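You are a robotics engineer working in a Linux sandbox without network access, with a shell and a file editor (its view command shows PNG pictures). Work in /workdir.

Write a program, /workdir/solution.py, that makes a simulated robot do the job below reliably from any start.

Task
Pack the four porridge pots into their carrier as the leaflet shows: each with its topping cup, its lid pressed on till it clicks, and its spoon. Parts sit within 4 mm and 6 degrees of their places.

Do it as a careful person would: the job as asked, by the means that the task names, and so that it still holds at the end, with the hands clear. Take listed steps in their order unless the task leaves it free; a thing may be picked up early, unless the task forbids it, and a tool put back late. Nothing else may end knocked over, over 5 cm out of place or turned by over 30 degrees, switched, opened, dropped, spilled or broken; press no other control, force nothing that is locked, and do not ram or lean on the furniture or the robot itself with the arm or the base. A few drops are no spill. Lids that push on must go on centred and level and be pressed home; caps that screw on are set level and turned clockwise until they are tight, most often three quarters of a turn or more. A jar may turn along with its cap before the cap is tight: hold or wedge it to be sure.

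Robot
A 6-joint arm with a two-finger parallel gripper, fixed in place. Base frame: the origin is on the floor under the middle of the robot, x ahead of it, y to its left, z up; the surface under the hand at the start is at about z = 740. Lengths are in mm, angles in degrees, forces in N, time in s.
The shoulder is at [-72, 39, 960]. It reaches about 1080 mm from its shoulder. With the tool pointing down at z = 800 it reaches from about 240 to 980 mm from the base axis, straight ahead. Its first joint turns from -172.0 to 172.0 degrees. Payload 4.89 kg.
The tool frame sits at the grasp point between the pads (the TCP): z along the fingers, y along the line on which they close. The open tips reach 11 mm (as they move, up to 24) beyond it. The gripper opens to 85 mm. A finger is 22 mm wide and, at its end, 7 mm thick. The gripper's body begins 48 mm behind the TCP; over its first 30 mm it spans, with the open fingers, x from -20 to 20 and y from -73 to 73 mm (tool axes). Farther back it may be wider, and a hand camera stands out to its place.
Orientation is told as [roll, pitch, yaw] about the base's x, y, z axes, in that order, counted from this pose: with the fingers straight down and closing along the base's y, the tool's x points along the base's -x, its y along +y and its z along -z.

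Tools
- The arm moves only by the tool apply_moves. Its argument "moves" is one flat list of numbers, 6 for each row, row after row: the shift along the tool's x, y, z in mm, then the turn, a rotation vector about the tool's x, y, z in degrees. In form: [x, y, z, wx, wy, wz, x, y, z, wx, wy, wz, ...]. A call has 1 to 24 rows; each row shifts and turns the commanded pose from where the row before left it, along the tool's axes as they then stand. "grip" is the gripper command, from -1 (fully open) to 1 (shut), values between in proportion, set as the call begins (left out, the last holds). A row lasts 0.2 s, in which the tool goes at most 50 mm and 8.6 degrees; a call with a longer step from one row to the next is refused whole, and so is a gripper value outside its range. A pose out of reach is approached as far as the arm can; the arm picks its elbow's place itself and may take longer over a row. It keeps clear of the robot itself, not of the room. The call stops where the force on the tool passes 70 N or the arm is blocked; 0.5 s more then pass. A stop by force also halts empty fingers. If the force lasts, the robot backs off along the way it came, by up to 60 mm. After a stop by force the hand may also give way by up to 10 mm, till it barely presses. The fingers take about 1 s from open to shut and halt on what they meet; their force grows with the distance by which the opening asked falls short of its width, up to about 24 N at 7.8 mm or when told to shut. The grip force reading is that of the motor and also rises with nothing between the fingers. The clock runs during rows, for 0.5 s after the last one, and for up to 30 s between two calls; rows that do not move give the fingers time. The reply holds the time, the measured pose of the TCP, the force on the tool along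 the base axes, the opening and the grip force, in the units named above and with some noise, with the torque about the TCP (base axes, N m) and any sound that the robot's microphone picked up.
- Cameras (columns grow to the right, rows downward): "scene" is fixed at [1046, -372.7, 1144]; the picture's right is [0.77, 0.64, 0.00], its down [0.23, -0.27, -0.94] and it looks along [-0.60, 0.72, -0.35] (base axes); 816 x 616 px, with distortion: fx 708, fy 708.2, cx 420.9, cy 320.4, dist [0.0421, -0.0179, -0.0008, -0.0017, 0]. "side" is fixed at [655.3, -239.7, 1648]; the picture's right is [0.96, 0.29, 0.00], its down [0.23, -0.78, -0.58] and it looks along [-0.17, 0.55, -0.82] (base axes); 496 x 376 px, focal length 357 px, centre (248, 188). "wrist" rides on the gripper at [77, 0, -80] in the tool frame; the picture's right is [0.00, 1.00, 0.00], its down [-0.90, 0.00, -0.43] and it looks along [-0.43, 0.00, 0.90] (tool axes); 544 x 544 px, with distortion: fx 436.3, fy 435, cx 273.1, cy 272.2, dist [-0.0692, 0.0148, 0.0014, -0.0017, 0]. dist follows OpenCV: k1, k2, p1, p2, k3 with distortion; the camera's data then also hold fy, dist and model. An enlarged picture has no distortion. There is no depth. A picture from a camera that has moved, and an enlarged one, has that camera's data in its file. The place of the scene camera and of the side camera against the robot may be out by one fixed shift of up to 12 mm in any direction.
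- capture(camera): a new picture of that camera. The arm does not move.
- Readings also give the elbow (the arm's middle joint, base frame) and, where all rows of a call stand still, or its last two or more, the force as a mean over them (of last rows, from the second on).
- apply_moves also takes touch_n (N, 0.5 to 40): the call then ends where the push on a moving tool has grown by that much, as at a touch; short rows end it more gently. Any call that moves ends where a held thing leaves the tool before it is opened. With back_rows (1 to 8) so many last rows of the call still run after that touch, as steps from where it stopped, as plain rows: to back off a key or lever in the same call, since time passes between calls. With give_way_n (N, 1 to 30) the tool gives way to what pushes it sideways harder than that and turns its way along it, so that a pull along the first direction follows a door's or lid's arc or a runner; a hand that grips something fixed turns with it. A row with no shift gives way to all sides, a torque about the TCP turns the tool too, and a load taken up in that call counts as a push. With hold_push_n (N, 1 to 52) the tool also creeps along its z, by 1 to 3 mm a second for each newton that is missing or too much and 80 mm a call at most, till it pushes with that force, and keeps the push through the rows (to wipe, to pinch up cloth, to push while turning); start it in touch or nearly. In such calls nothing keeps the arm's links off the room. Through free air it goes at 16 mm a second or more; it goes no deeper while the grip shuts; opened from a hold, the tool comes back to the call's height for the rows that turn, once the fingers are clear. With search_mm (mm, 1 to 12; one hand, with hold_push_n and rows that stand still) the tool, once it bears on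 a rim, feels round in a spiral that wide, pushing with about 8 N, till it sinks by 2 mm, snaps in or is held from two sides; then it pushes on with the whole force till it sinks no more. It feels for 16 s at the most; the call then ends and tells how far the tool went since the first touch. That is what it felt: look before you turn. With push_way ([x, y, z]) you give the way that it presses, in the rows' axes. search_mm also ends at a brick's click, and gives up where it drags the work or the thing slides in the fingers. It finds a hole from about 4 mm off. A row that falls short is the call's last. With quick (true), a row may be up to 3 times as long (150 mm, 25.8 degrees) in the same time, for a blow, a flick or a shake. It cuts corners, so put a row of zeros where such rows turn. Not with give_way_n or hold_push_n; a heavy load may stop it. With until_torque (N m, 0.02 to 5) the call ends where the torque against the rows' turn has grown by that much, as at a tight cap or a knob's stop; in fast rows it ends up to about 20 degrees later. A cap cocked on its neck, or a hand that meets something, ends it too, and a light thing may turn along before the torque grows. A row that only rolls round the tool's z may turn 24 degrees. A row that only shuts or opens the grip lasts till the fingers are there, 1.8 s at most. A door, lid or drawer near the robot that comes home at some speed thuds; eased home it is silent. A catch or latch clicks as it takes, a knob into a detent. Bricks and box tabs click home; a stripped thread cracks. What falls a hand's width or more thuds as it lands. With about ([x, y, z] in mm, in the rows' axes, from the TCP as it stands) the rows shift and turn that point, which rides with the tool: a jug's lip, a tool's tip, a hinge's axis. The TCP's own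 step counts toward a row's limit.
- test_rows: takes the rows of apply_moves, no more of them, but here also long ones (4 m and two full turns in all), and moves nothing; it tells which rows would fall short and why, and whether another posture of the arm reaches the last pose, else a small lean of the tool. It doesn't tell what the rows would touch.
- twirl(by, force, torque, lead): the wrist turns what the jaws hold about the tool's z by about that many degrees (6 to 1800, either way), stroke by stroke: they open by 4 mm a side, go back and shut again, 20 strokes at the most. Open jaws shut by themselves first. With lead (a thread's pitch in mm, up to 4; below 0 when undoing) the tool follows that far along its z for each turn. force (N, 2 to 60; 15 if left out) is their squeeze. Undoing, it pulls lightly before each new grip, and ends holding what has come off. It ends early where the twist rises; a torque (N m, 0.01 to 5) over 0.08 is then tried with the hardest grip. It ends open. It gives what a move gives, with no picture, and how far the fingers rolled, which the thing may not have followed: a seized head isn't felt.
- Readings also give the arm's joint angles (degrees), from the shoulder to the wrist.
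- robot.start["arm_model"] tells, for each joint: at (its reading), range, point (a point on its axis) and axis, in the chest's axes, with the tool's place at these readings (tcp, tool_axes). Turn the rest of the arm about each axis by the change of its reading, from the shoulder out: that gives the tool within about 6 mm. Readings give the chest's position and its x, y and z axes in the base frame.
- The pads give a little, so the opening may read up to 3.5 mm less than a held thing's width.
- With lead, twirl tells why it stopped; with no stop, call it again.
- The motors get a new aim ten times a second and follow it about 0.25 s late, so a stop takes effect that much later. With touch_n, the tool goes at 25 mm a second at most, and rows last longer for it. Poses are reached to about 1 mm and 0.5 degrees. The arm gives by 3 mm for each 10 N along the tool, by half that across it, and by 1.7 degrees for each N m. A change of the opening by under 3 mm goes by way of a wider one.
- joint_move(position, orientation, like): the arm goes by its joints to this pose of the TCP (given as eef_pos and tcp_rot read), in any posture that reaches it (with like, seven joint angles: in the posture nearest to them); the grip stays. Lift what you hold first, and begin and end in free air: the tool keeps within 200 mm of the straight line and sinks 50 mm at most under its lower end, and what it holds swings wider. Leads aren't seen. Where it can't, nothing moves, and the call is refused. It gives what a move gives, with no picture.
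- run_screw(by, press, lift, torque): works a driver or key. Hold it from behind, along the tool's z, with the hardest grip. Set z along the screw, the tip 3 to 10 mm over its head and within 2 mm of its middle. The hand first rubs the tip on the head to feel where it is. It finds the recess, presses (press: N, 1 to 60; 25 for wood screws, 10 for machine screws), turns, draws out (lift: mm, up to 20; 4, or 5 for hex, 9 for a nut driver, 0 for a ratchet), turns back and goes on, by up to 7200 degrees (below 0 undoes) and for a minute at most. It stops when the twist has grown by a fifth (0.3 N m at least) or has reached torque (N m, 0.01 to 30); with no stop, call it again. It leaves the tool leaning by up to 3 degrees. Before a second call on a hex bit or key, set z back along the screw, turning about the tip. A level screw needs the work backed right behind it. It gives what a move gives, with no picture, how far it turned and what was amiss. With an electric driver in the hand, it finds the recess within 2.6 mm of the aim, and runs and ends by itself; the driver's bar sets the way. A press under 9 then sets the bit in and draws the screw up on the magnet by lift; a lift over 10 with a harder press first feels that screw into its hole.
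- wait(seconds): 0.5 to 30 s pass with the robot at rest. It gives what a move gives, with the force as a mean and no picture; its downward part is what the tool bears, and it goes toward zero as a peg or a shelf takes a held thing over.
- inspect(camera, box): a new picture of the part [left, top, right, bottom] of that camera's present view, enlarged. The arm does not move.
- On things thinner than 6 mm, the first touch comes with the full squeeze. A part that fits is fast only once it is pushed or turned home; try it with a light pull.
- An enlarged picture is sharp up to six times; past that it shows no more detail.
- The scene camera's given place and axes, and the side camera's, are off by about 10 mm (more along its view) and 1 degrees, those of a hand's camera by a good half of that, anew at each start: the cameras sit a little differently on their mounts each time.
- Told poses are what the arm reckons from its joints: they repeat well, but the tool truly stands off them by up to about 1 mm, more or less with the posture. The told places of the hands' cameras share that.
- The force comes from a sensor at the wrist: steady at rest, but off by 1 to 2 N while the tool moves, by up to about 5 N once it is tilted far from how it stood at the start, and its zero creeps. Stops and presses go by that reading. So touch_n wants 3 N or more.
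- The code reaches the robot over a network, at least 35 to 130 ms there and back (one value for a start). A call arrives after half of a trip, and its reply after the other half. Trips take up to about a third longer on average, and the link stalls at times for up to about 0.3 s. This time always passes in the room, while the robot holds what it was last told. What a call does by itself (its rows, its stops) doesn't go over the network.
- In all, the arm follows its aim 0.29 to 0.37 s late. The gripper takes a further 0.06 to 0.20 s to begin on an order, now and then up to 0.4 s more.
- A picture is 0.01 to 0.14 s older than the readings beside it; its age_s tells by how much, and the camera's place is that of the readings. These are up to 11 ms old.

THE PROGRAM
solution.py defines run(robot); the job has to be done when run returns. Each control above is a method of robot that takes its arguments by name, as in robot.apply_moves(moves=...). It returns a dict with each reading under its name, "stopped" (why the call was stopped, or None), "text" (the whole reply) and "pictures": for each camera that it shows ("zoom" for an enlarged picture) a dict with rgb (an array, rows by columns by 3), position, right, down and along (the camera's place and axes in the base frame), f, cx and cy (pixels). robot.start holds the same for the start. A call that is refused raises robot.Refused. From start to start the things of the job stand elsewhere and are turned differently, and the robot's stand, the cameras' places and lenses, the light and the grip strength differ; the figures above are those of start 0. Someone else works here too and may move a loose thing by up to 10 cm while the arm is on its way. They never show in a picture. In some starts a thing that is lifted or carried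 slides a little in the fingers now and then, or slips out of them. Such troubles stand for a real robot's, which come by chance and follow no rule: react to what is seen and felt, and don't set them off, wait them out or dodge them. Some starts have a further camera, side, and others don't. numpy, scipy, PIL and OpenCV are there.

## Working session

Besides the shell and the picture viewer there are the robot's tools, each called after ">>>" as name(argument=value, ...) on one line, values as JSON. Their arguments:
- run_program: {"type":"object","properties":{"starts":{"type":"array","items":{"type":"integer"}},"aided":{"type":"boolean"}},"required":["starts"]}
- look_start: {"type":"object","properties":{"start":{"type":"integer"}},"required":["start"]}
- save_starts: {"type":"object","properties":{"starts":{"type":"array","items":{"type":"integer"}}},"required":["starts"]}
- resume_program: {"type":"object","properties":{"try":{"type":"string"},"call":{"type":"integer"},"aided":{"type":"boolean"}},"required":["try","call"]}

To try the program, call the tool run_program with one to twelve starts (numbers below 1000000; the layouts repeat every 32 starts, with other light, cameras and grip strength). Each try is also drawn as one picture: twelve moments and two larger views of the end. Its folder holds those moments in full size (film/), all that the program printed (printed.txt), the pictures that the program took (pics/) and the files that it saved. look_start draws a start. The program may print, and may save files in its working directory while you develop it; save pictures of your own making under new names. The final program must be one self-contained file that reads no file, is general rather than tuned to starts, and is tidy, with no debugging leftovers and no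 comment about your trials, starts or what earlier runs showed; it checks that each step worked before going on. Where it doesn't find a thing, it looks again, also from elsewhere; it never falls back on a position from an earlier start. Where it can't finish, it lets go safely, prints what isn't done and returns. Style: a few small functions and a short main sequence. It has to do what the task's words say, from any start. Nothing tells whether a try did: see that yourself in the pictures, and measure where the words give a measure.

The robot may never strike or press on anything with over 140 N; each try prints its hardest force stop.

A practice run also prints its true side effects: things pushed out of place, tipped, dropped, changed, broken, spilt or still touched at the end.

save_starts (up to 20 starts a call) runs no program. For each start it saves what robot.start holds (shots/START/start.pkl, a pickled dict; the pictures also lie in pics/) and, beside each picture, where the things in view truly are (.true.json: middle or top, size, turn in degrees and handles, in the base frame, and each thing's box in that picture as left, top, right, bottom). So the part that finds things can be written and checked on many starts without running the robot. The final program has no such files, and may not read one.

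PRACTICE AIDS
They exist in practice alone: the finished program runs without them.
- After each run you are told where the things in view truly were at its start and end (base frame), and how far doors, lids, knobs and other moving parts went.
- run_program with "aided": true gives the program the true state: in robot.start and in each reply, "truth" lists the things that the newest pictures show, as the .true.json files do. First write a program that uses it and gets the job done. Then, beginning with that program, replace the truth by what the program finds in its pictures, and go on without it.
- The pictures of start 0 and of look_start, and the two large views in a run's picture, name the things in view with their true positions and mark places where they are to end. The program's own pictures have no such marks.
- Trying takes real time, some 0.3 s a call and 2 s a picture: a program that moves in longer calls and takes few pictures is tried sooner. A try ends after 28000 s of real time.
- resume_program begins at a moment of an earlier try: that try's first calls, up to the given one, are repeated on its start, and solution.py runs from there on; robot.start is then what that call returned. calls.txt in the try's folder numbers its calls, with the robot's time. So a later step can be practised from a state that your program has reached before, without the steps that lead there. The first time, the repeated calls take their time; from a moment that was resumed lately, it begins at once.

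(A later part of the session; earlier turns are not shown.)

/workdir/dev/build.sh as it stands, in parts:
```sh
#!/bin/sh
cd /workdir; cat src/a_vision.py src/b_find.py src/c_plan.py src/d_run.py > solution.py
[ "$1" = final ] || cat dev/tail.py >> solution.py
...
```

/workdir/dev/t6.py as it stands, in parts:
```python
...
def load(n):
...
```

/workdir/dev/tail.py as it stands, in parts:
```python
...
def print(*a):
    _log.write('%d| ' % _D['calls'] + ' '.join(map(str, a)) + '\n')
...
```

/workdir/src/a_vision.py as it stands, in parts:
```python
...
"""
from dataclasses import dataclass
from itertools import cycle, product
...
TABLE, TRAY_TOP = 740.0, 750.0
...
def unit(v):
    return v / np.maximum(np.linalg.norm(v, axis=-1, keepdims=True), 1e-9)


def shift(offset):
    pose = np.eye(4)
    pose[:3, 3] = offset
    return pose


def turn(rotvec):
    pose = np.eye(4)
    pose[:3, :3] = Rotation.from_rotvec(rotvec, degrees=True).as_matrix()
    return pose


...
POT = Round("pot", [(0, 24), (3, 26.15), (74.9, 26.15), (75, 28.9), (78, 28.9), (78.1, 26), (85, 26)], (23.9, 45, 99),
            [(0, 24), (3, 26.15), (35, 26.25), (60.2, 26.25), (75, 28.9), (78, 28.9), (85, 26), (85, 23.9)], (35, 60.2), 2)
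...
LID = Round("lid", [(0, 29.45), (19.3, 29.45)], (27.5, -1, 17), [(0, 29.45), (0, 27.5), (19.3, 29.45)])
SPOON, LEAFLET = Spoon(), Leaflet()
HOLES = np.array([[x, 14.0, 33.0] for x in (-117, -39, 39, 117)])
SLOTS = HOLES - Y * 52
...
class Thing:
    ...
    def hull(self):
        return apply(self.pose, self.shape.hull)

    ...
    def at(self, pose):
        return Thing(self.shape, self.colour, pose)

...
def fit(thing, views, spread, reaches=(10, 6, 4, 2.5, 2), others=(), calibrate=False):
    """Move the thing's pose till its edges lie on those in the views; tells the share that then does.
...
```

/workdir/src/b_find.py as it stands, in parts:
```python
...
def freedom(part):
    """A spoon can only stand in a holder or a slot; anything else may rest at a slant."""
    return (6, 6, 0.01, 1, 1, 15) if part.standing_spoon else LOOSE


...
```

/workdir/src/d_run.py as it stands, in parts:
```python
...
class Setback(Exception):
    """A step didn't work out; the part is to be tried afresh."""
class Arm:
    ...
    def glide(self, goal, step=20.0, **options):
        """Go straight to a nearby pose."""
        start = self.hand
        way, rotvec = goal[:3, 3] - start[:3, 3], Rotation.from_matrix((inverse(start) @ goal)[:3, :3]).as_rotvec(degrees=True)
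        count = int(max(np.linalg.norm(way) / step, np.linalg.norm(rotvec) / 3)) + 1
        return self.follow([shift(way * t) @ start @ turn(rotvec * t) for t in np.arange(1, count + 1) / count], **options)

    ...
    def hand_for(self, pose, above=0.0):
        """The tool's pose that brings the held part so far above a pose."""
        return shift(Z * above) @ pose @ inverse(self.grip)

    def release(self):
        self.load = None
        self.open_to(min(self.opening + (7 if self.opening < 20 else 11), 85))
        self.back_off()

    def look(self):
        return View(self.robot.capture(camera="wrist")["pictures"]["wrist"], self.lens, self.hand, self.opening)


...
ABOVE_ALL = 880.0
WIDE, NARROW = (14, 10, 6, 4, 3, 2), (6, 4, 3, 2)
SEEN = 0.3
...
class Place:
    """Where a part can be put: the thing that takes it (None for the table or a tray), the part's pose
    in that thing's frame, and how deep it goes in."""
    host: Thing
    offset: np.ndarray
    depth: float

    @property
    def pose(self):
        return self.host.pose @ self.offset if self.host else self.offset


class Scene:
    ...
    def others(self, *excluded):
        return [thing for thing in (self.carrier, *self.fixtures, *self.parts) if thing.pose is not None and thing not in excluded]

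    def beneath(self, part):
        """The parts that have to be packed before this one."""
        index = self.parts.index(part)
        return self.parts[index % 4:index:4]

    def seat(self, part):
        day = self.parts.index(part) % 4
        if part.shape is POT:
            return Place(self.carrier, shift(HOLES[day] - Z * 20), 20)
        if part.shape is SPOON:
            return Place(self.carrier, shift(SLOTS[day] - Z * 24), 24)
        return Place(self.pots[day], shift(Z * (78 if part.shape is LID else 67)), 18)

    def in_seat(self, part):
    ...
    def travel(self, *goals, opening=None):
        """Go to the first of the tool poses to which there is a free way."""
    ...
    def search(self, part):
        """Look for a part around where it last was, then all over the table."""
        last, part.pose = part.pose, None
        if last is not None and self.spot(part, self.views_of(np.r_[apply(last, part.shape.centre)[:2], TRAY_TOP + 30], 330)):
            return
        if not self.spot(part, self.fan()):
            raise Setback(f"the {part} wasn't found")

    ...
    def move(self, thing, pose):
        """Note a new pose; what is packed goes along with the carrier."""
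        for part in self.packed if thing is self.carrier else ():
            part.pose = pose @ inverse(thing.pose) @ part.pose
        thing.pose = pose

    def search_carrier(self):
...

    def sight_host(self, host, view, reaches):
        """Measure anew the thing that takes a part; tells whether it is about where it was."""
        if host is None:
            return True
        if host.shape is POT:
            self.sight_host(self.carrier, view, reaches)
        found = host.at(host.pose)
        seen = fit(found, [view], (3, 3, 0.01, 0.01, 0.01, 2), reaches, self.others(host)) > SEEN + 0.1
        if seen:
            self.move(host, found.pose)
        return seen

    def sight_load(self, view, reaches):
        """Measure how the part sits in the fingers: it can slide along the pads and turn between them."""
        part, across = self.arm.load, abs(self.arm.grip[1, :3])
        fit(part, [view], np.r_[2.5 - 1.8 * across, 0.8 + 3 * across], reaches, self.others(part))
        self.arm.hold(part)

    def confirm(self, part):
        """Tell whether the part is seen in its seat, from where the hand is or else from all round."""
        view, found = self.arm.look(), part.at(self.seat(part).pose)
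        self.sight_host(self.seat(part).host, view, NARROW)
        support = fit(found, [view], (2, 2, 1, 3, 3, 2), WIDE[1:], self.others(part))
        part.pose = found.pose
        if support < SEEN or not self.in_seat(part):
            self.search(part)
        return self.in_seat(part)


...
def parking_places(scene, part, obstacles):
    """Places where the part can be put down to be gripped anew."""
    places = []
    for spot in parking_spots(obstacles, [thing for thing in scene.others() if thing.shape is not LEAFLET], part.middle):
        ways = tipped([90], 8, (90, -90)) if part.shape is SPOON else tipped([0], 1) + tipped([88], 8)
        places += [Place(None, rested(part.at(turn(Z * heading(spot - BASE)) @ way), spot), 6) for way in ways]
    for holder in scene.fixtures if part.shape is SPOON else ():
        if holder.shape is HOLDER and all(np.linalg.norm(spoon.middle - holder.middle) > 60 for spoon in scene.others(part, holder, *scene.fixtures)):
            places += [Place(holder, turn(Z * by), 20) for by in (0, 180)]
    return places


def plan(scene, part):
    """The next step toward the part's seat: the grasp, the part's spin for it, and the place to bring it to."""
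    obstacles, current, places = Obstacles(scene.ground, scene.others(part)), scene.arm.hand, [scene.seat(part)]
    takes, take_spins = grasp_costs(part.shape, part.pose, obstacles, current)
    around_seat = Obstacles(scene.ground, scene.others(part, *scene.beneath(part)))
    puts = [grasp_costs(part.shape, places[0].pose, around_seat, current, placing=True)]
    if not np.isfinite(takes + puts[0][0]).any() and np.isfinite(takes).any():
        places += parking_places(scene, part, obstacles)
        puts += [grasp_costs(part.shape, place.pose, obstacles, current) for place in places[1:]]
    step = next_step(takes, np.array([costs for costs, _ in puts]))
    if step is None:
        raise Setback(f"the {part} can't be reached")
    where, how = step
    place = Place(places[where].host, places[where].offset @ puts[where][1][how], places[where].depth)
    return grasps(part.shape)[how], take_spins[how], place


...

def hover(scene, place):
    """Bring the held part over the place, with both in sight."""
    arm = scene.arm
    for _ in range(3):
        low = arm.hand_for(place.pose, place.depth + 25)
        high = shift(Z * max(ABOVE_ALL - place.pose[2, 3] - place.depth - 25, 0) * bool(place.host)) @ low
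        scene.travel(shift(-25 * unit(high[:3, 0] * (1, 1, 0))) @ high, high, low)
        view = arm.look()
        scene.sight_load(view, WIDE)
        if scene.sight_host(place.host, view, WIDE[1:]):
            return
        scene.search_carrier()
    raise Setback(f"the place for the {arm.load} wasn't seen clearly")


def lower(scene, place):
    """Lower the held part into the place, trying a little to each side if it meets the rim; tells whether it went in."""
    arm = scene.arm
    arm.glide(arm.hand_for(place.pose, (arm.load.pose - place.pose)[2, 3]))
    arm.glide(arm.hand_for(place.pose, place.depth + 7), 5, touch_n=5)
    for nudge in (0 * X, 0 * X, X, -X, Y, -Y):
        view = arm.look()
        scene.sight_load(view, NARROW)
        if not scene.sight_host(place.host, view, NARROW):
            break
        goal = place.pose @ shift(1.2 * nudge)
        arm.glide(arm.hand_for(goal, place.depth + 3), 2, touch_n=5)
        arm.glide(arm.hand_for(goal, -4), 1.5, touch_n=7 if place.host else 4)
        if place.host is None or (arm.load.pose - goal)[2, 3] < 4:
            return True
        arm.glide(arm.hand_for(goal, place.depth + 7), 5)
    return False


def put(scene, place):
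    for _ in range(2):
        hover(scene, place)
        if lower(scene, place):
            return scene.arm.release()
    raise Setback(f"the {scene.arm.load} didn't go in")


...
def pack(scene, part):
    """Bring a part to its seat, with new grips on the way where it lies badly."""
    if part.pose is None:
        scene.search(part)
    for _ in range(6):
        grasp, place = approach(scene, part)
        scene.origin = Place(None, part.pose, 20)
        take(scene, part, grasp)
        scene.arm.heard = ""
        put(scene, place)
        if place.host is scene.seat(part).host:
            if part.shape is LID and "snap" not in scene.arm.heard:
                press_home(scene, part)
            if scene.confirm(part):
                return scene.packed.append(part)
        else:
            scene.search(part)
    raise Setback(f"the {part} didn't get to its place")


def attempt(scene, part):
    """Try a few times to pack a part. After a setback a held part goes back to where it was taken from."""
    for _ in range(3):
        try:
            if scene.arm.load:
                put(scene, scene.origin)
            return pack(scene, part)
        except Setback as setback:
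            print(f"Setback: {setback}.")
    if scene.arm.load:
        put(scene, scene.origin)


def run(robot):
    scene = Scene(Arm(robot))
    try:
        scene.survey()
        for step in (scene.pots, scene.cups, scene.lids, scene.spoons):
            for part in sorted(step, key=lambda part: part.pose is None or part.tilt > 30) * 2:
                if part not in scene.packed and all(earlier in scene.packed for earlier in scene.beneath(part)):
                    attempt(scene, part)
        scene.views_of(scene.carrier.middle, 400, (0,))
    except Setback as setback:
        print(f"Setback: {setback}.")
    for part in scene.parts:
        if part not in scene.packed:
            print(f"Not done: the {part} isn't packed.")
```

View /workdir/view/a.png

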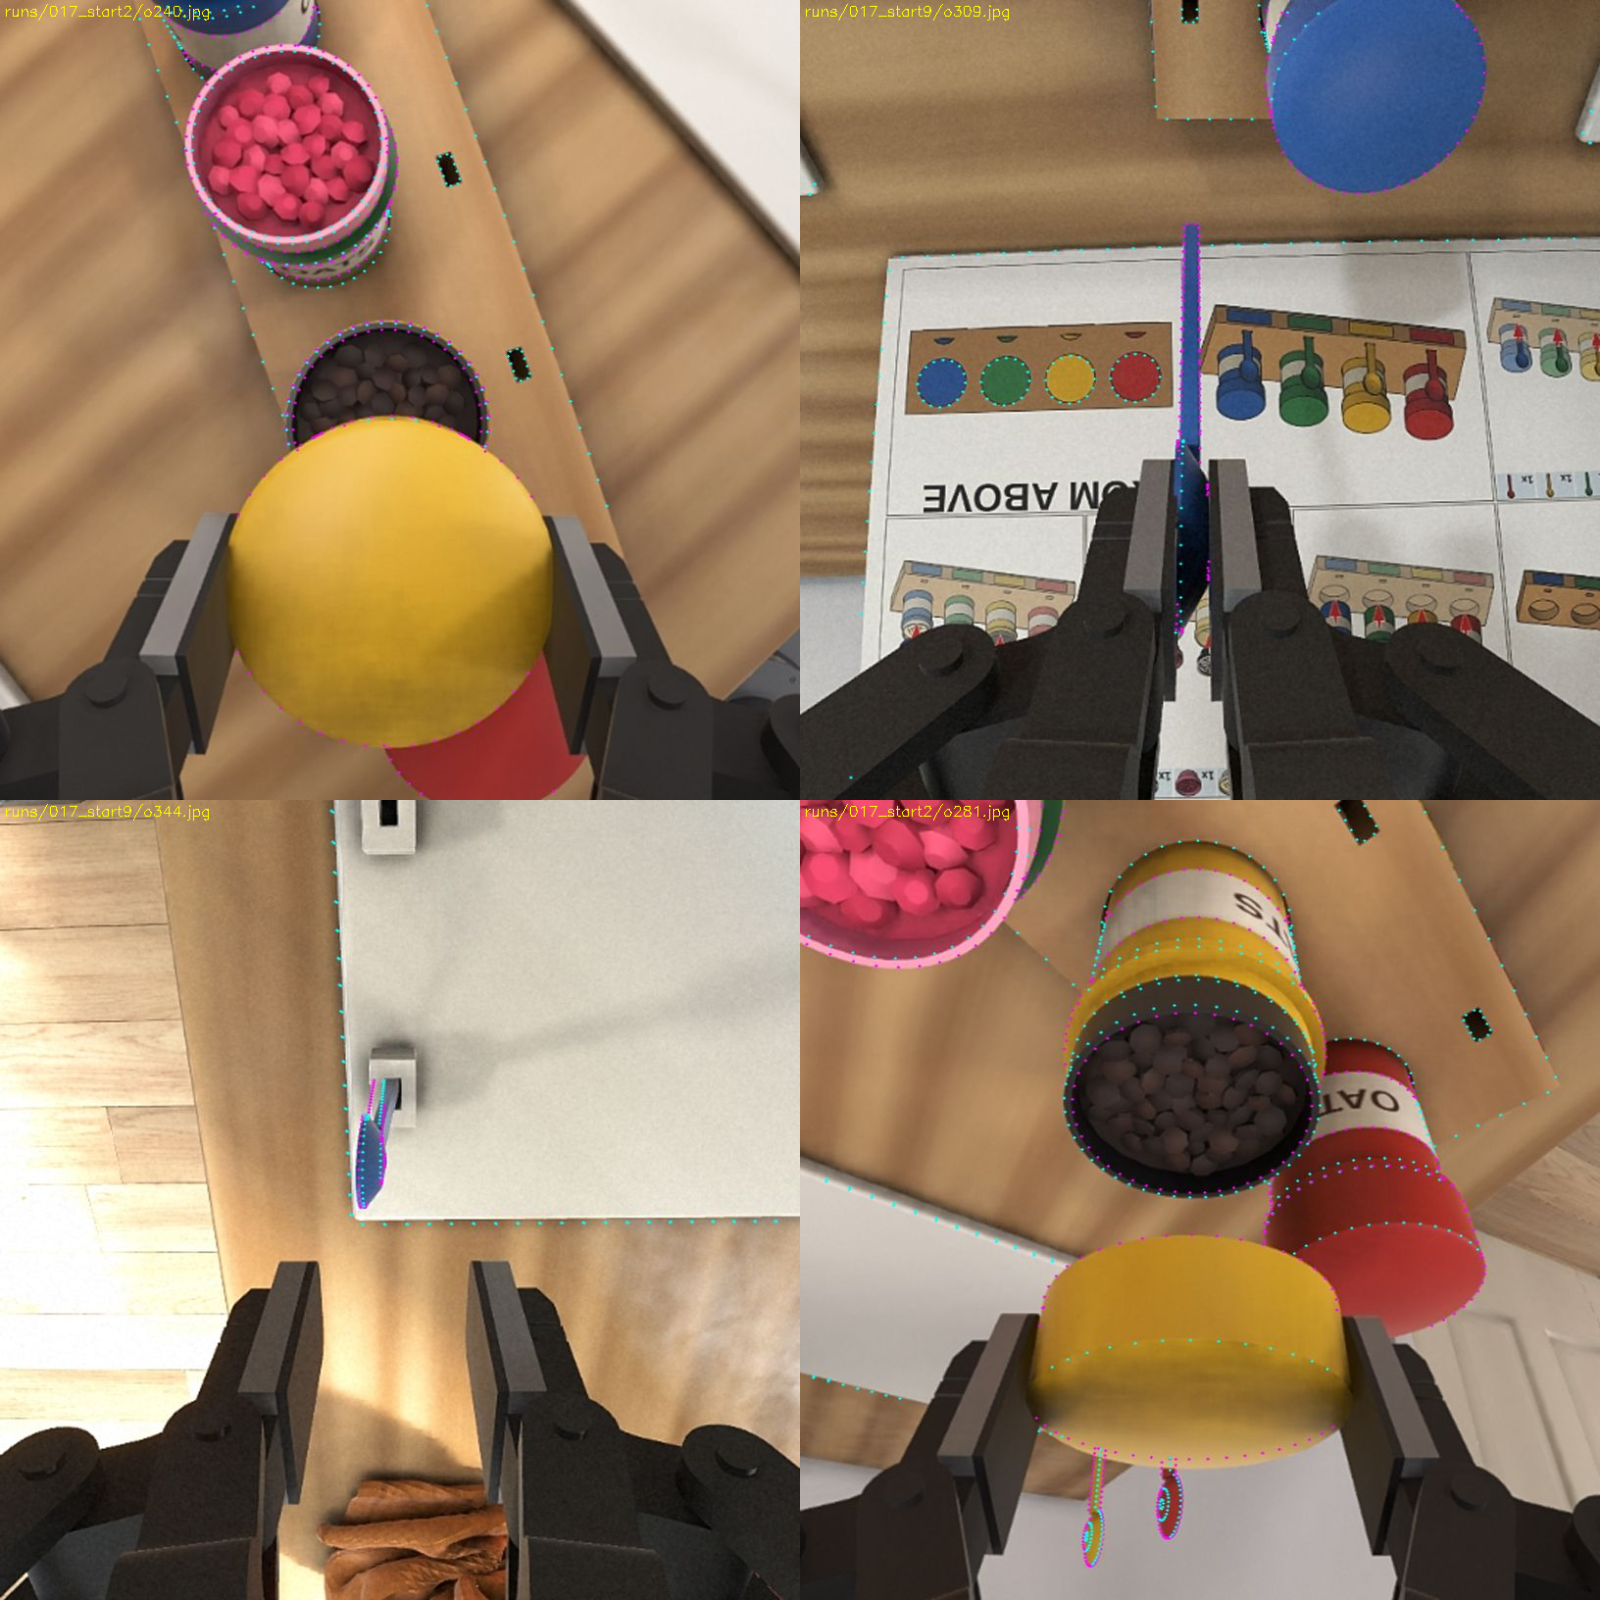

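```bash
cd /workdir && python3 - <<'E'
s=open('src/d_run.py').read()
def rep(a,b,n=1):
    global s
    assert s.count(a)==n,(s.count(a),a)
    s=s.replace(a,b)
rep('''    """Where a part can be put: the thing that takes it (None for the table or a tray), the part's pose
    in that thing's frame, and how deep it goes in."""
    host: Thing
    offset: np.ndarray
    depth: float
''','''    """Where a part can be put: the thing that takes it (None for the table or a tray), the part's pose
    in that thing's frame, how deep it goes in, and the things to steer by, the plainest to see last."""
    host: Thing
    offset: np.ndarray
    depth: float
    landmarks: tuple = ()
''')
rep('''        day = self.parts.index(part) % 4
        if part.shape is POT:
            return Place(self.carrier, shift(HOLES[day] - Z * 20), 20)
        if part.shape is SPOON:
            return Place(self.carrier, shift(SLOTS[day] - Z * 24), 24)
        return Place(self.pots[day], shift(Z * (78 if part.shape is LID else 67)), 18)
''','''        day, landmarks = self.parts.index(part) % 4, (self.carrier, *self.beneath(part))
        if part.shape is POT:
            return Place(self.carrier, shift(HOLES[day] - Z * 20), 20, landmarks)
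        if part.shape is SPOON:
            return Place(self.carrier, shift(SLOTS[day] - Z * 24), 24, landmarks[::3])
        return Place(self.pots[day], shift(Z * (78 if part.shape is LID else 67)), 18, landmarks)
''')
a=s.index("    def sight_host(self"); b=s.index("    def sight_load(self")
s=s[:a]+'''    def sight_place(self, place, view, reaches):
        """Measure the place's landmarks anew; tells whether it is about where it was."""
        support = 1.0
        for thing in place.landmarks:
            found = thing.at(thing.pose)
            support = fit(found, [view], (3, 3, 0.01, 0.01, 0.01, 2), reaches, self.others(thing))
            if support > SEEN:
                self.move(thing, found.pose)
        return support > SEEN + 0.1

'''+s[b:]
rep("self.sight_host(self.seat(part).host, view, NARROW)","self.sight_place(self.seat(part), view, NARROW)")
rep("scene.sight_host(place.host, view, WIDE[1:])","scene.sight_place(place, view, WIDE[1:])")
rep("scene.sight_host(place.host, view, NARROW)","scene.sight_place(place, view, NARROW)")
rep("Place(holder, turn(Z * by), 20)","Place(holder, turn(Z * by), 20, (holder,))")
rep('''    place = Place(places[where].host, places[where].offset @ puts[where][1][how], places[where].depth)
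''','''    place = replace(places[where], offset=places[where].offset @ puts[where][1][how])
''')
a=s.index("def hover(scene, place):"); b=s.index("def lower(scene, place):")
s=s[:a]+'''def hover(scene, place):
    """Bring the held part over the place; tells whether that is in sight."""
    arm = scene.arm
    low = arm.hand_for(place.pose, place.depth + 25)
    high = shift(Z * max(ABOVE_ALL - place.pose[2, 3] - place.depth - 25, 0) * bool(place.host)) @ low
    scene.travel(shift(-25 * unit(high[:3, 0] * (1, 1, 0))) @ high, high, low)
    view = arm.look()
    scene.sight_load(view, WIDE)
    return scene.sight_place(place, view, WIDE[1:])


'''+s[b:]
rep('''    for _ in range(2):
        hover(scene, place)
        if lower(scene, place):
            return scene.arm.release()
    raise Setback(f"the {scene.arm.load} didn't go in")
''','''    for _ in range(3):
        if hover(scene, place) and lower(scene, place):
            return scene.arm.release()
        scene.search_carrier()
    raise Setback(f"the {scene.arm.load} didn't go in")


def let_go(scene):
    """Put a held part back where it was taken from, or failing that down where the hand is."""
    arm = scene.arm
    with suppress(Setback):
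        if arm.load:
            put(scene, scene.origin)
    with suppress(Setback):
        if arm.load:
            arm.glide(shift(Z * (TABLE - arm.load.hull[:, 2].min())) @ arm.hand, 5, touch_n=4)
            arm.release()
''')
rep('''    if part.pose is None:
        scene.search(part)
    for _ in range(6):
''','''    for _ in range(6):
''')
a=s.index("def attempt(scene, part):"); b=s.index("def run(robot):")
s=s[:a]+'''def attempt(scene, part):
    """Try a few times to pack a part, looking for it anew after each setback."""
    for setbacks in range(4):
        try:
            if setbacks or part.pose is None:
                scene.search(part)
            return pack(scene, part)
        except Setback as setback:
            print(f"Setback: {setback}.")
            let_go(scene)


'''+s[b:]
open('src/d_run.py','w').write(s)
s=open('src/a_vision.py').read()
rep("from dataclasses import dataclass","from contextlib import suppress\nfrom dataclasses import dataclass, replace")
open('src/a_vision.py','w').write(s)
s=open('src/b_find.py').read()
rep("(6, 6, 0.01, 1, 1, 15) if part.standing_spoon","(6, 6, 0.01, 2.5, 2.5, 15) if part.standing_spoon")
open('src/b_find.py','w').write(s)
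E
sh dev/build.sh; cd dev; time python3 t5.py 2>&1 | tail -30 | cut -c1-220
```

```text
1352 solution.py
32 cal 0.94 [ 0.9 -0.8] leaflet 0.81 2.8s  trays 0.74 0.68 0.75 0.70 11s
33 cal 0.95 [ 0.8 -0.5] leaflet 0.73 2.7s  trays 0.55 0.72 0.62 11s
34 cal 0.93 [-0.1 -0.6] leaflet 0.80 3.1s [chocolate cup 0.68 1.8 6]  trays 0.57 0.66 0.73 0.66 17s
37 cal 0.95 [-0.6 -0.8] leaflet 0.75 2.9s [yellow spoon 0.51 2.6 -1] [blue spoon 0.61 3.2 -2]  trays 0.63 0.66 0.68 0.71 18s
39 cal 0.96 [-0.4  0.4] leaflet 0.80 3.1s  trays 0.64 0.62 0.64 0.67 18s
40 cal 0.93 [0.8 0.6] leaflet 0.80 2.9s  trays 0.58 0.60 0.67 0.68 20s
41 cal 0.92 [-1.4  1.1] leaflet 0.81 2.9s [chocolate cup 0.61 2.2 5]  trays 0.74 0.74 0.75 0.69 38s
42 cal 0.95 [0.2 0.6] leaflet 0.80 3.4s  trays 0.62 0.70 0.75 0.78 11s
43 cal 0.93 [-0.2  0.4] leaflet 0.78 3.0s [chocolate cup 0.76 5.0 -1]  trays 0.65 0.55 0.74 0.67 19s
44 cal 0.95 [ 0.  -0.3] leaflet 0.73 2.5s [blue spoon 0.45 1.9 -2]  trays 0.66 0.77 0.66 0.60 10s
47 cal 0.94 [0.2 1.1] leaflet 0.79 2.6s  trays 0.59 0.67 0.67 0.67 21s
48 cal 0.94 [-0.   1.5] leaflet 0.74 2.2s [raspberry cup 0.70 1.2 -6]  trays 0.62 0.61 0.54 0.63 17s
real	1m47.532s
user	3m28.251s
sys	0m2.723s
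```

>>> run_program(starts=[0,3,4,6,8,10,11,12,13,14], aided=true)

```text
start 0: the program ran to its end; ended at 2126 s after 1105 calls; force stops 0; side effects: none; picture: runs/018_start0/film.png
truly, at the start (base frame, mm): pot carrier middle [469.0, 470.0, 756.0], turned -141.0 degrees; porridge pot middle [411.0, 818.0, 782.0], turned -1.0 degrees; hazelnut cup middle [193.0, 484.0, 754.0], turned -139.0 degrees; porridge spoon middle [252.0, 517.0, 804.0], turned -46.0 degrees; porridge pot middle [283.0, 821.0, 782.0], turned -155.0 degrees; chocolate cup middle [619.0, 330.0, 754.0], turned -138.0 degrees; porridge spoon middle [183.0, 589.0, 804.0], turned -46.0 degrees; porridge pot middle [179.0, 673.0, 792.0], turned -141.0 degrees; raspberry cup middle [105.0, 566.0, 754.0], turned -164.0 degrees; porridge spoon middle [606.0, 142.0, 804.0], turned -48.0 degrees; porridge pot middle [359.0, 661.0, 792.0], turned -136.0 degrees; banana cup middle [450.0, 243.0, 754.0], turned -139.0 degrees; porridge spoon middle [672.0, 68.0, 804.0], turned -48.0 degrees; pot lid middle [577.0, 248.0, 750.0], turned 70.0 degrees; pot lid middle [779.0, 42.0, 756.0], turned -120.0 degrees; pot lid middle [777.0, 250.0, 760.0], turned 55.0 degrees
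truly, at the end (base frame, mm): pot carrier middle [469.0, 470.0, 756.0], turned -141.0 degrees; porridge pot middle [569.0, 533.0, 796.0], turned -22.0 degrees; hazelnut cup middle [569.0, 534.0, 834.0], turned -140.0 degrees; porridge spoon middle [535.0, 573.0, 803.0], turned -142.0 degrees; porridge pot middle [508.0, 485.0, 796.0], turned 144.0 degrees; chocolate cup middle [508.0, 485.0, 834.0], turned -130.0 degrees; porridge spoon middle [183.0, 589.0, 804.0], turned -46.0 degrees; porridge pot middle [446.0, 434.0, 796.0], turned -172.0 degrees; raspberry cup middle [446.0, 434.0, 834.0], turned 125.0 degrees; porridge spoon middle [414.0, 475.0, 803.0], turned -141.0 degrees; porridge pot middle [386.0, 387.0, 796.0], turned -158.0 degrees; banana cup middle [387.0, 388.0, 834.0], turned -120.0 degrees; porridge spoon middle [672.0, 68.0, 804.0], turned -48.0 degrees; pot lid middle [569.0, 533.0, 841.0], turned 19.0 degrees; pot lid middle [779.0, 45.0, 756.0], turned -121.0 degrees; pot lid middle [446.0, 434.0, 841.0], turned 44.0 degrees

start 3: the program ran to its end; ended at 1551 s after 845 calls; force stops 0; side effects: none; picture: runs/018_start3/film.png
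truly, at the start (base frame, mm): pot carrier middle [463.0, 644.0, 756.0], turned -45.0 degrees; porridge pot middle [280.0, 904.0, 792.0], turned -32.0 degrees; hazelnut cup middle [404.0, 852.0, 764.0], turned 145.0 degrees; porridge spoon middle [177.0, 712.0, 804.0], turned -45.0 degrees; porridge pot middle [306.0, 637.0, 782.0], turned -115.0 degrees; chocolate cup middle [450.0, 487.0, 754.0], turned 12.0 degrees; porridge spoon middle [106.0, 783.0, 804.0], turned -45.0 degrees; porridge pot middle [243.0, 733.0, 792.0], turned -69.0 degrees; raspberry cup middle [99.0, 913.0, 754.0], turned 147.0 degrees; porridge spoon middle [517.0, 336.0, 804.0], turned -50.0 degrees; porridge pot middle [354.0, 984.0, 782.0], turned -126.0 degrees; banana cup middle [357.0, 567.0, 754.0], turned -28.0 degrees; porridge spoon middle [582.0, 260.0, 804.0], turned -50.0 degrees; pot lid middle [579.0, 702.0, 750.0], turned -83.0 degrees; pot lid middle [645.0, 303.0, 760.0], turned 69.0 degrees; pot lid middle [782.0, 447.0, 760.0], turned -106.0 degrees
truly, at the end (base frame, mm): pot carrier middle [463.0, 644.0, 756.0], turned -45.0 degrees; porridge pot middle [390.0, 737.0, 796.0], turned -47.0 degrees; hazelnut cup middle [391.0, 738.0, 834.0], turned 160.0 degrees; porridge spoon middle [354.0, 700.0, 803.0], turned -45.0 degrees; porridge pot middle [445.0, 682.0, 796.0], turned -90.0 degrees; chocolate cup middle [446.0, 683.0, 834.0], turned 28.0 degrees; porridge spoon middle [106.0, 783.0, 804.0], turned -45.0 degrees; porridge pot middle [502.0, 627.0, 796.0], turned -43.0 degrees; raspberry cup middle [502.0, 627.0, 834.0], turned 142.0 degrees; porridge spoon middle [465.0, 591.0, 803.0], turned -45.0 degrees; porridge pot middle [556.0, 572.0, 796.0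], turned -101.0 degrees; banana cup middle [555.0, 572.0, 834.0], turned -34.0 degrees; porridge spoon middle [582.0, 260.0, 804.0], turned -50.0 degrees; pot lid middle [390.0, 737.0, 841.0], turned -118.0 degrees; pot lid middle [655.0, 370.0, 760.0], turned 66.0 degrees; pot lid middle [502.0, 627.0, 841.0], turned -81.0 degrees

start 4: the program ran to its end; ended at 1649 s after 882 calls; force stops 0; side effects: pp pot3 on the floor; picture: runs/018_start4/film.png
truly, at the start (base frame, mm): pot carrier middle [499.0, 467.0, 756.0], turned -45.0 degrees; porridge pot middle [74.0, 598.0, 782.0], turned -124.0 degrees; hazelnut cup middle [208.0, 651.0, 764.0], turned 52.0 degrees; porridge spoon middle [213.0, 535.0, 804.0], turned -45.0 degrees; porridge pot middle [409.0, 798.0, 782.0], turned -28.0 degrees; chocolate cup middle [664.0, 295.0, 764.0], turned 20.0 degrees; porridge spoon middle [142.0, 606.0, 804.0], turned -45.0 degrees; porridge pot middle [184.0, 782.0, 787.0], turned -128.0 degrees; raspberry cup middle [472.0, 659.0, 754.0], turned 49.0 degrees; porridge spoon middle [573.0, 159.0, 804.0], turned -45.0 degrees; porridge pot middle [349.0, 482.0, 782.0], turned 133.0 degrees; banana cup middle [383.0, 381.0, 754.0], turned 42.0 degrees; porridge spoon middle [644.0, 89.0, 804.0], turned -45.0 degrees; pot lid middle [713.0, 401.0, 756.0], turned 116.0 degrees; pot lid middle [800.0, 273.0, 760.0], turned -125.0 degrees; pot lid middle [870.0, 167.0, 750.0], turned 155.0 degrees
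truly, at the end (base frame, mm): pot carrier middle [499.0, 467.0, 756.0], turned -45.0 degrees; porridge pot middle [425.0, 561.0, 796.0], turned -119.0 degrees; hazelnut cup middle [426.0, 561.0, 834.0], turned 27.0 degrees; porridge spoon middle [390.0, 523.0, 803.0], turned -45.0 degrees; porridge pot middle [481.0, 506.0, 796.0], turned -4.0 degrees; chocolate cup middle [480.0, 506.0, 834.0], turned 5.0 degrees; porridge spoon middle [142.0, 606.0, 804.0], turned -45.0 degrees; porridge pot middle [535.0, 450.0, 796.0], turned -160.0 degrees; raspberry cup middle [536.0, 450.0, 834.0], turned 24.0 degrees; porridge spoon middle [409.0, 625.0, 751.0], turned 80.0 degrees; porridge pot middle [283.0, -1335.0, 28.0], turned 7.0 degrees; banana cup middle [383.0, 381.0, 754.0], turned 42.0 degrees; porridge spoon middle [644.0, 89.0, 804.0], turned -45.0 degrees; pot lid middle [425.0, 561.0, 841.0], turned 121.0 degrees; pot lid middle [744.0, 206.0, 760.0], turned -134.0 degrees; pot lid middle [535.0, 450.0, 841.0], turned 140.0 degrees

start 6: the program ran to its end; ended at 1953 s after 1027 calls; force stops 0; side effects: none; picture: runs/018_start6/film.png
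truly, at the start (base frame, mm): pot carrier middle [463.0, 574.0, 756.0], turned -45.0 degrees; porridge pot middle [325.0, 782.0, 792.0], turned -32.0 degrees; hazelnut cup middle [341.0, 477.0, 754.0], turned 126.0 degrees; porridge spoon middle [155.0, 636.0, 804.0], turned -39.0 degrees; porridge pot middle [31.0, 738.0, 792.0], turned 35.0 degrees; chocolate cup middle [809.0, 481.0, 754.0], turned -148.0 degrees; porridge spoon middle [78.0, 699.0, 804.0], turned -39.0 degrees; porridge pot middle [495.0, 716.0, 782.0], turned 19.0 degrees; raspberry cup middle [340.0, 933.0, 754.0], turned -156.0 degrees; porridge spoon middle [531.0, 288.0, 804.0], turned -45.0 degrees; porridge pot middle [92.0, 871.0, 782.0], turned -20.0 degrees; banana cup middle [394.0, 384.0, 754.0], turned 142.0 degrees; porridge spoon middle [602.0, 217.0, 804.0], turned -45.0 degrees; pot lid middle [613.0, 586.0, 750.0], turned 124.0 degrees; pot lid middle [589.0, 411.0, 760.0], turned -133.0 degrees; pot lid middle [660.0, 250.0, 760.0], turned -162.0 degrees
truly, at the end (base frame, mm): pot carrier middle [463.0, 574.0, 756.0], turned -45.0 degrees; porridge pot middle [391.0, 667.0, 796.0], turned -38.0 degrees; hazelnut cup middle [390.0, 667.0, 834.0], turned 131.0 degrees; porridge spoon middle [355.0, 630.0, 803.0], turned -44.0 degrees; porridge pot middle [447.0, 611.0, 796.0], turned 40.0 degrees; chocolate cup middle [448.0, 611.0, 834.0], turned -123.0 degrees; porridge spoon middle [78.0, 699.0, 804.0], turned -39.0 degrees; porridge pot middle [501.0, 555.0, 796.0], turned 12.0 degrees; raspberry cup middle [502.0, 555.0, 834.0], turned -151.0 degrees; porridge spoon middle [531.0, 288.0, 804.0], turned -45.0 degrees; porridge pot middle [556.0, 501.0, 796.0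], turned -64.0 degrees; banana cup middle [556.0, 502.0, 834.0], turned 137.0 degrees; porridge spoon middle [520.0, 463.0, 803.0], turned -45.0 degrees; pot lid middle [391.0, 667.0, 841.0], turned 59.0 degrees; pot lid middle [588.0, 413.0, 760.0], turned -132.0 degrees; pot lid middle [659.0, 249.0, 760.0], turned -158.0 degrees

start 8: the program ran to its end; ended at 1357 s after 706 calls; force stops 0; side effects: none; picture: runs/018_start8/film.png
truly, at the start (base frame, mm): pot carrier middle [422.0, 606.0, 756.0], turned -41.0 degrees; porridge pot middle [269.0, 566.0, 782.0], turned -78.0 degrees; hazelnut cup middle [104.0, 613.0, 754.0], turned 113.0 degrees; porridge spoon middle [142.0, 677.0, 804.0], turned -45.0 degrees; porridge pot middle [119.0, 933.0, 782.0], turned -97.0 degrees; chocolate cup middle [355.0, 505.0, 754.0], turned -114.0 degrees; porridge spoon middle [71.0, 747.0, 804.0], turned -45.0 degrees; porridge pot middle [202.0, 836.0, 792.0], turned -73.0 degrees; raspberry cup middle [52.0, 867.0, 754.0], turned -178.0 degrees; porridge spoon middle [496.0, 323.0, 804.0], turned -45.0 degrees; porridge pot middle [438.0, 782.0, 767.0], turned 51.0 degrees; banana cup middle [612.0, 450.0, 764.0], turned -133.0 degrees; porridge spoon middle [566.0, 252.0, 804.0], turned -45.0 degrees; pot lid middle [747.0, 332.0, 759.0], turned 23.0 degrees; pot lid middle [619.0, 585.0, 750.0], turned 142.0 degrees; pot lid middle [430.0, 374.0, 756.0], turned 119.0 degrees
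truly, at the end (base frame, mm): pot carrier middle [422.0, 606.0, 756.0], turned -41.0 degrees; porridge pot middle [343.0, 693.0, 796.0], turned -80.0 degrees; hazelnut cup middle [343.0, 694.0, 834.0], turned 121.0 degrees; porridge spoon middle [310.0, 654.0, 803.0], turned -41.0 degrees; porridge pot middle [403.0, 641.0, 796.0], turned -89.0 degrees; chocolate cup middle [403.0, 641.0, 834.0], turned -105.0 degrees; porridge spoon middle [71.0, 747.0, 804.0], turned -45.0 degrees; porridge pot middle [461.0, 591.0, 796.0], turned -95.0 degrees; raspberry cup middle [461.0, 591.0, 834.0], turned 142.0 degrees; porridge spoon middle [428.0, 551.0, 803.0], turned -41.0 degrees; porridge pot middle [520.0, 539.0, 796.0], turned -147.0 degrees; banana cup middle [520.0, 539.0, 834.0], turned -124.0 degrees; porridge spoon middle [487.0, 501.0, 803.0], turned -41.0 degrees; pot lid middle [343.0, 693.0, 841.0], turned 70.0 degrees; pot lid middle [621.0, 585.0, 755.0], turned 146.0 degrees; pot lid middle [461.0, 591.0, 841.0], turned 159.0 degrees

start 10: the program ran to its end; ended at 2096 s after 1071 calls; force stops 0; side effects: none; picture: runs/018_start10/film.png
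truly, at the start (base frame, mm): pot carrier middle [448.0, 437.0, 756.0], turned -126.0 degrees; porridge pot middle [-33.0, 726.0, 787.0], turned 49.0 degrees; hazelnut cup middle [293.0, 491.0, 754.0], turned -113.0 degrees; porridge spoon middle [93.0, 579.0, 804.0], turned -46.0 degrees; porridge pot middle [261.0, 718.0, 792.0], turned -170.0 degrees; chocolate cup middle [464.0, 127.0, 754.0], turned -159.0 degrees; porridge spoon middle [23.0, 651.0, 804.0], turned -46.0 degrees; porridge pot middle [63.0, 834.0, 782.0], turned -72.0 degrees; raspberry cup middle [224.0, 539.0, 754.0], turned 47.0 degrees; porridge spoon middle [480.0, 210.0, 804.0], turned -42.0 degrees; porridge pot middle [276.0, 854.0, 782.0], turned 46.0 degrees; banana cup middle [648.0, 118.0, 759.0], turned -7.0 degrees; porridge spoon middle [554.0, 143.0, 804.0], turned -42.0 degrees; pot lid middle [641.0, 427.0, 760.0], turned -166.0 degrees; pot lid middle [735.0, 189.0, 750.0], turned 14.0 degrees; pot lid middle [795.0, 304.0, 756.0], turned 12.0 degrees
truly, at the end (base frame, mm): pot carrier middle [448.0, 437.0, 756.0], turned -126.0 degrees; porridge pot middle [527.0, 524.0, 796.0], turned 35.0 degrees; hazelnut cup middle [527.0, 524.0, 834.0], turned -129.0 degrees; porridge spoon middle [486.0, 555.0, 803.0], turned -126.0 degrees; porridge pot middle [482.0, 461.0, 796.0], turned 144.0 degrees; chocolate cup middle [483.0, 461.0, 834.0], turned -130.0 degrees; porridge spoon middle [23.0, 651.0, 804.0], turned -46.0 degrees; porridge pot middle [437.0, 397.0, 796.0], turned -119.0 degrees; raspberry cup middle [437.0, 397.0, 834.0], turned 21.0 degrees; porridge spoon middle [397.0, 426.0, 803.0], turned -126.0 degrees; porridge pot middle [390.0, 334.0, 796.0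], turned 9.0 degrees; banana cup middle [390.0, 334.0, 834.0], turned 35.0 degrees; porridge spoon middle [554.0, 143.0, 804.0], turned -42.0 degrees; pot lid middle [527.0, 524.0, 841.0], turned -158.0 degrees; pot lid middle [737.0, 189.0, 750.0], turned 7.0 degrees; pot lid middle [437.0, 397.0, 841.0], turned -33.0 degrees

start 11: the program ran to its end; ended at 1813 s after 947 calls; force stops 0; side effects: none; picture: runs/018_start11/film.png
truly, at the start (base frame, mm): pot carrier middle [454.0, 494.0, 756.0], turned -46.0 degrees; porridge pot middle [462.0, 677.0, 782.0], turned 62.0 degrees; hazelnut cup middle [256.0, 446.0, 754.0], turned -12.0 degrees; porridge spoon middle [177.0, 570.0, 804.0], turned -45.0 degrees; porridge pot middle [152.0, 892.0, 767.0], turned -145.0 degrees; chocolate cup middle [616.0, 35.0, 759.0], turned -147.0 degrees; porridge spoon middle [107.0, 641.0, 804.0], turned -45.0 degrees; porridge pot middle [362.0, 830.0, 782.0], turned -128.0 degrees; raspberry cup middle [188.0, 721.0, 764.0], turned 142.0 degrees; porridge spoon middle [537.0, 181.0, 804.0], turned -48.0 degrees; porridge pot middle [393.0, 740.0, 792.0], turned 157.0 degrees; banana cup middle [355.0, 379.0, 754.0], turned 47.0 degrees; porridge spoon middle [603.0, 107.0, 804.0], turned -48.0 degrees; pot lid middle [667.0, 434.0, 750.0], turned 54.0 degrees; pot lid middle [596.0, 214.0, 760.0], turned 77.0 degrees; pot lid middle [849.0, 371.0, 750.0], turned -153.0 degrees
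truly, at the end (base frame, mm): pot carrier middle [454.0, 494.0, 756.0], turned -46.0 degrees; porridge pot middle [383.0, 589.0, 796.0], turned 47.0 degrees; hazelnut cup middle [383.0, 590.0, 834.0], turned -8.0 degrees; porridge spoon middle [349.0, 554.0, 803.0], turned -46.0 degrees; porridge pot middle [436.0, 532.0, 796.0], turned 135.0 degrees; chocolate cup middle [436.0, 532.0, 834.0], turned -81.0 degrees; porridge spoon middle [107.0, 641.0, 804.0], turned -45.0 degrees; porridge pot middle [490.0, 475.0, 796.0], turned -155.0 degrees; raspberry cup middle [490.0, 476.0, 834.0], turned 106.0 degrees; porridge spoon middle [454.0, 439.0, 803.0], turned -46.0 degrees; porridge pot middle [545.0, 419.0, 796.0], turned -180.0 degrees; banana cup middle [545.0, 419.0, 834.0], turned 41.0 degrees; porridge spoon middle [508.0, 383.0, 803.0], turned -46.0 degrees; pot lid middle [383.0, 589.0, 841.0], turned 77.0 degrees; pot lid middle [597.0, 215.0, 760.0], turned 76.0 degrees; pot lid middle [490.0, 475.0, 841.0], turned -130.0 degrees

start 12: the program ran to its end; ended at 989 s after 484 calls; force stops 0; side effects: none; picture: runs/018_start12/film.png
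truly, at the start (base frame, mm): pot carrier middle [650.0, 499.0, 756.0], turned -136.0 degrees; porridge pot middle [554.0, 870.0, 782.0], turned 78.0 degrees; hazelnut cup middle [575.0, 591.0, 754.0], turned 17.0 degrees; porridge spoon middle [340.0, 609.0, 804.0], turned -44.0 degrees; porridge pot middle [489.0, 778.0, 792.0], turned -43.0 degrees; chocolate cup middle [919.0, 185.0, 754.0], turned -90.0 degrees; porridge spoon middle [268.0, 679.0, 804.0], turned -44.0 degrees; porridge pot middle [431.0, 949.0, 787.0], turned -72.0 degrees; raspberry cup middle [213.0, 739.0, 760.0], turned 175.0 degrees; porridge spoon middle [708.0, 252.0, 804.0], turned -45.0 degrees; porridge pot middle [291.0, 843.0, 782.0], turned -71.0 degrees; banana cup middle [965.0, 347.0, 764.0], turned 37.0 degrees; porridge spoon middle [778.0, 182.0, 804.0], turned -45.0 degrees; pot lid middle [616.0, 275.0, 750.0], turned -74.0 degrees; pot lid middle [827.0, 513.0, 750.0], turned -67.0 degrees; pot lid middle [774.0, 103.0, 750.0], turned 117.0 degrees
truly, at the end (base frame, mm): pot carrier middle [650.0, 499.0, 756.0], turned -136.0 degrees; porridge pot middle [745.0, 570.0, 796.0], turned 30.0 degrees; hazelnut cup middle [745.0, 570.0, 834.0], turned 21.0 degrees; porridge spoon middle [707.0, 607.0, 803.0], turned -137.0 degrees; porridge pot middle [688.0, 516.0, 796.0], turned -68.0 degrees; chocolate cup middle [688.0, 516.0, 834.0], turned -66.0 degrees; porridge spoon middle [268.0, 679.0, 804.0], turned -44.0 degrees; porridge pot middle [631.0, 462.0, 796.0], turned -128.0 degrees; raspberry cup middle [632.0, 462.0, 834.0], turned 126.0 degrees; porridge spoon middle [595.0, 498.0, 803.0], turned -138.0 degrees; porridge pot middle [575.0, 408.0, 796.0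], turned -107.0 degrees; banana cup middle [575.0, 408.0, 834.0], turned 81.0 degrees; porridge spoon middle [539.0, 444.0, 803.0], turned -137.0 degrees; pot lid middle [745.0, 570.0, 841.0], turned -30.0 degrees; pot lid middle [827.0, 513.0, 750.0], turned -67.0 degrees; pot lid middle [631.0, 462.0, 841.0], turned 162.0 degrees

start 13: the program ran to its end; ended at 1522 s after 808 calls; force stops 0; side effects: none; picture: runs/018_start13/film.png
truly, at the start (base frame, mm): pot carrier middle [541.0, 442.0, 756.0], turned -48.0 degrees; porridge pot middle [355.0, 330.0, 782.0], turned 136.0 degrees; hazelnut cup middle [462.0, 360.0, 754.0], turned -129.0 degrees; porridge spoon middle [229.0, 503.0, 804.0], turned -40.0 degrees; porridge pot middle [153.0, 721.0, 782.0], turned -156.0 degrees; chocolate cup middle [693.0, -13.0, 754.0], turned -155.0 degrees; porridge spoon middle [152.0, 568.0, 804.0], turned -40.0 degrees; porridge pot middle [360.0, 847.0, 767.0], turned 137.0 degrees; raspberry cup middle [471.0, 738.0, 754.0], turned 113.0 degrees; porridge spoon middle [602.0, 146.0, 804.0], turned -45.0 degrees; porridge pot middle [220.0, 652.0, 792.0], turned -112.0 degrees; banana cup middle [440.0, 269.0, 754.0], turned -123.0 degrees; porridge spoon middle [672.0, 76.0, 804.0], turned -45.0 degrees; pot lid middle [762.0, 189.0, 760.0], turned -132.0 degrees; pot lid middle [672.0, 231.0, 760.0], turned -108.0 degrees; pot lid middle [907.0, 164.0, 750.0], turned 113.0 degrees
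truly, at the end (base frame, mm): pot carrier middle [541.0, 442.0, 756.0], turned -48.0 degrees; porridge pot middle [474.0, 538.0, 796.0], turned 148.0 degrees; hazelnut cup middle [474.0, 538.0, 834.0], turned -77.0 degrees; porridge spoon middle [438.0, 505.0, 803.0], turned -48.0 degrees; porridge pot middle [525.0, 480.0, 796.0], turned 164.0 degrees; chocolate cup middle [526.0, 480.0, 834.0], turned -108.0 degrees; porridge spoon middle [152.0, 568.0, 804.0], turned -40.0 degrees; porridge pot middle [578.0, 422.0, 796.0], turned -159.0 degrees; raspberry cup middle [577.0, 422.0, 834.0], turned 85.0 degrees; porridge spoon middle [540.0, 387.0, 803.0], turned -48.0 degrees; porridge pot middle [630.0, 364.0, 796.0], turned -151.0 degrees; banana cup middle [630.0, 364.0, 834.0], turned -121.0 degrees; porridge spoon middle [591.0, 328.0, 803.0], turned -48.0 degrees; pot lid middle [474.0, 538.0, 841.0], turned -101.0 degrees; pot lid middle [704.0, 275.0, 760.0], turned -124.0 degrees; pot lid middle [578.0, 422.0, 841.0], turned 85.0 degrees

start 14: the program ran to its end; ended at 1697 s after 771 calls; force stops 0; side effects: none; picture: runs/018_start14/film.png
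truly, at the start (base frame, mm): pot carrier middle [488.0, 532.0, 756.0], turned 140.0 degrees; porridge pot middle [371.0, 387.0, 782.0], turned -94.0 degrees; hazelnut cup middle [98.0, 560.0, 754.0], turned -47.0 degrees; porridge spoon middle [177.0, 570.0, 804.0], turned -45.0 degrees; porridge pot middle [287.0, 701.0, 792.0], turned -135.0 degrees; chocolate cup middle [618.0, 77.0, 759.0], turned -113.0 degrees; porridge spoon middle [107.0, 641.0, 804.0], turned -45.0 degrees; porridge pot middle [266.0, 854.0, 792.0], turned 35.0 degrees; raspberry cup middle [242.0, 475.0, 754.0], turned 31.0 degrees; porridge spoon middle [531.0, 217.0, 804.0], turned -45.0 degrees; porridge pot middle [170.0, 776.0, 792.0], turned -26.0 degrees; banana cup middle [745.0, 394.0, 764.0], turned -12.0 degrees; porridge spoon middle [602.0, 146.0, 804.0], turned -45.0 degrees; pot lid middle [714.0, 127.0, 755.0], turned 166.0 degrees; pot lid middle [630.0, 238.0, 760.0], turned 23.0 degrees; pot lid middle [457.0, 310.0, 750.0], turned 139.0 degrees
truly, at the end (base frame, mm): pot carrier middle [488.0, 532.0, 756.0], turned 140.0 degrees; porridge pot middle [568.0, 444.0, 796.0], turned -104.0 degrees; hazelnut cup middle [569.0, 444.0, 834.0], turned -87.0 degrees; porridge spoon middle [599.0, 483.0, 803.0], turned 140.0 degrees; porridge pot middle [509.0, 496.0, 796.0], turned 155.0 degrees; chocolate cup middle [509.0, 496.0, 834.0], turned -75.0 degrees; porridge spoon middle [541.0, 535.0, 803.0], turned 138.0 degrees; porridge pot middle [450.0, 547.0, 796.0], turned 5.0 degrees; raspberry cup middle [449.0, 547.0, 834.0], turned 21.0 degrees; porridge spoon middle [484.0, 585.0, 803.0], turned 140.0 degrees; porridge pot middle [390.0, 596.0, 796.0], turned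 -56.0 degrees; banana cup middle [391.0, 596.0, 834.0], turned 17.0 degrees; porridge spoon middle [602.0, 146.0, 804.0], turned -45.0 degrees; pot lid middle [568.0, 444.0, 841.0], turned -164.0 degrees; pot lid middle [509.0, 496.0, 841.0], turned 33.0 degrees; pot lid middle [450.0, 547.0, 841.0], turned 168.0 degrees
```

```bash
cd /workdir; for d in runs/018_start*; do echo "== $d"; grep -E "SETBACK|END|CRASH|stopped" $d/log.txt | sed 's/^[0-9]*| //; s/.*stopped in row [0-9]*/STOP/' | cut -c1-70 | sort | uniq -c; done; echo; for s in chocolate banana hazelnut raspberry; do echo $s; grep -hE "fit $s cup 1 .* by \[.* 0\.0 ERR" runs/018_start*/log.txt | awk '{print int($6*10)/10}' | sort -n | uniq -c | tr '\n' ' '; echo; done
```

```text
== runs/018_start0
      1 END packed 12 cpu 95
      8 SETBACK the blue lid didn't go in
      8 SETBACK the yellow lid didn't go in
== runs/018_start10
      1 END packed 12 cpu 88
      7 SETBACK the blue lid didn't go in
      1 SETBACK the blue lid slipped out of the fingers
      1 SETBACK the red pot wasn't between the fingers
      8 SETBACK the yellow lid didn't go in
      1 SETBACK there is no free way
      1 STOP: the held thing left the tool; the commanded pose is now the meas
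== runs/018_start11
      1 END packed 14 cpu 86
      7 SETBACK the blue lid didn't go in
      8 SETBACK the yellow lid didn't go in
== runs/018_start12
      1 END packed 14 cpu 99
      1 SETBACK the blue lid didn't go in
      2 SETBACK the carrier wasn't found
      8 SETBACK the yellow lid can't be reached
     18 SETBACK there is no free way
== runs/018_start13
      1 END packed 14 cpu 77
      5 SETBACK the blue lid didn't go in
      6 SETBACK the yellow lid didn't go in
      1 SETBACK the yellow lid slipped out of the fingers
      1 SETBACK the yellow lid wasn't between the fingers
      1 SETBACK the yellow pot slipped out of the fingers
      2 STOP: the held thing left the tool; the commanded pose is now the meas
== runs/018_start14
      1 END packed 14 cpu 64
      1 SETBACK the blue lid didn't go in
      1 SETBACK the blue lid slipped out of the fingers
      8 SETBACK the carrier wasn't found
      1 SETBACK the yellow lid didn't go in
      1 STOP: the held thing left the tool; the commanded pose is now the meas
== runs/018_start3
      1 END packed 12 cpu 67
      8 SETBACK the blue lid didn't go in
      6 SETBACK the yellow lid didn't go in
      1 SETBACK the yellow lid slipped out of the fingers
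      1 SETBACK the yellow lid wasn't between the fingers
      1 STOP: the held thing left the tool; the commanded pose is now the meas
== runs/018_start4
      1 END packed 9 cpu 98
      1 SETBACK the blue pot slipped out of the fingers
      7 SETBACK the blue pot wasn't found
      4 SETBACK the green spoon can't be reached
      3 SETBACK the green spoon didn't go in
      1 SETBACK the green spoon slipped out of the fingers
      7 SETBACK the yellow lid didn't go in
      1 SETBACK the yellow lid slipped out of the fingers
      1 SETBACK the yellow lid wasn't between the fingers
      3 STOP: the held thing left the tool; the commanded pose is now the meas
== runs/018_start6
      1 END packed 12 cpu 117
      2 SETBACK the blue lid didn't go in
      1 SETBACK the chocolate cup wasn't between the fingers
      8 SETBACK the green lid didn't go in
      1 SETBACK the green pot wasn't between the fingers
      8 SETBACK the yellow lid didn't go in
== runs/018_start8
      1 END packed 14 cpu 64
      2 SETBACK the blue lid didn't go in
      8 SETBACK the yellow lid didn't go in

chocolate
     57 0       6 0.1      25 0.2      94 0.3      26 0.4       4 0.6     118 0.7      36 0.8 
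banana
      5 0       4 0.1      12 0.2     117 0.3      10 0.4     123 0.7      21 0.8 
hazelnut
      9 0       1 0.1       9 0.5       1 0.6       8 0.7       4 0.8 
raspberry
     22 0       5 0.1       2 0.2       4 0.3       2 0.4       7 0.5      12 0.7      22 0.8 
```

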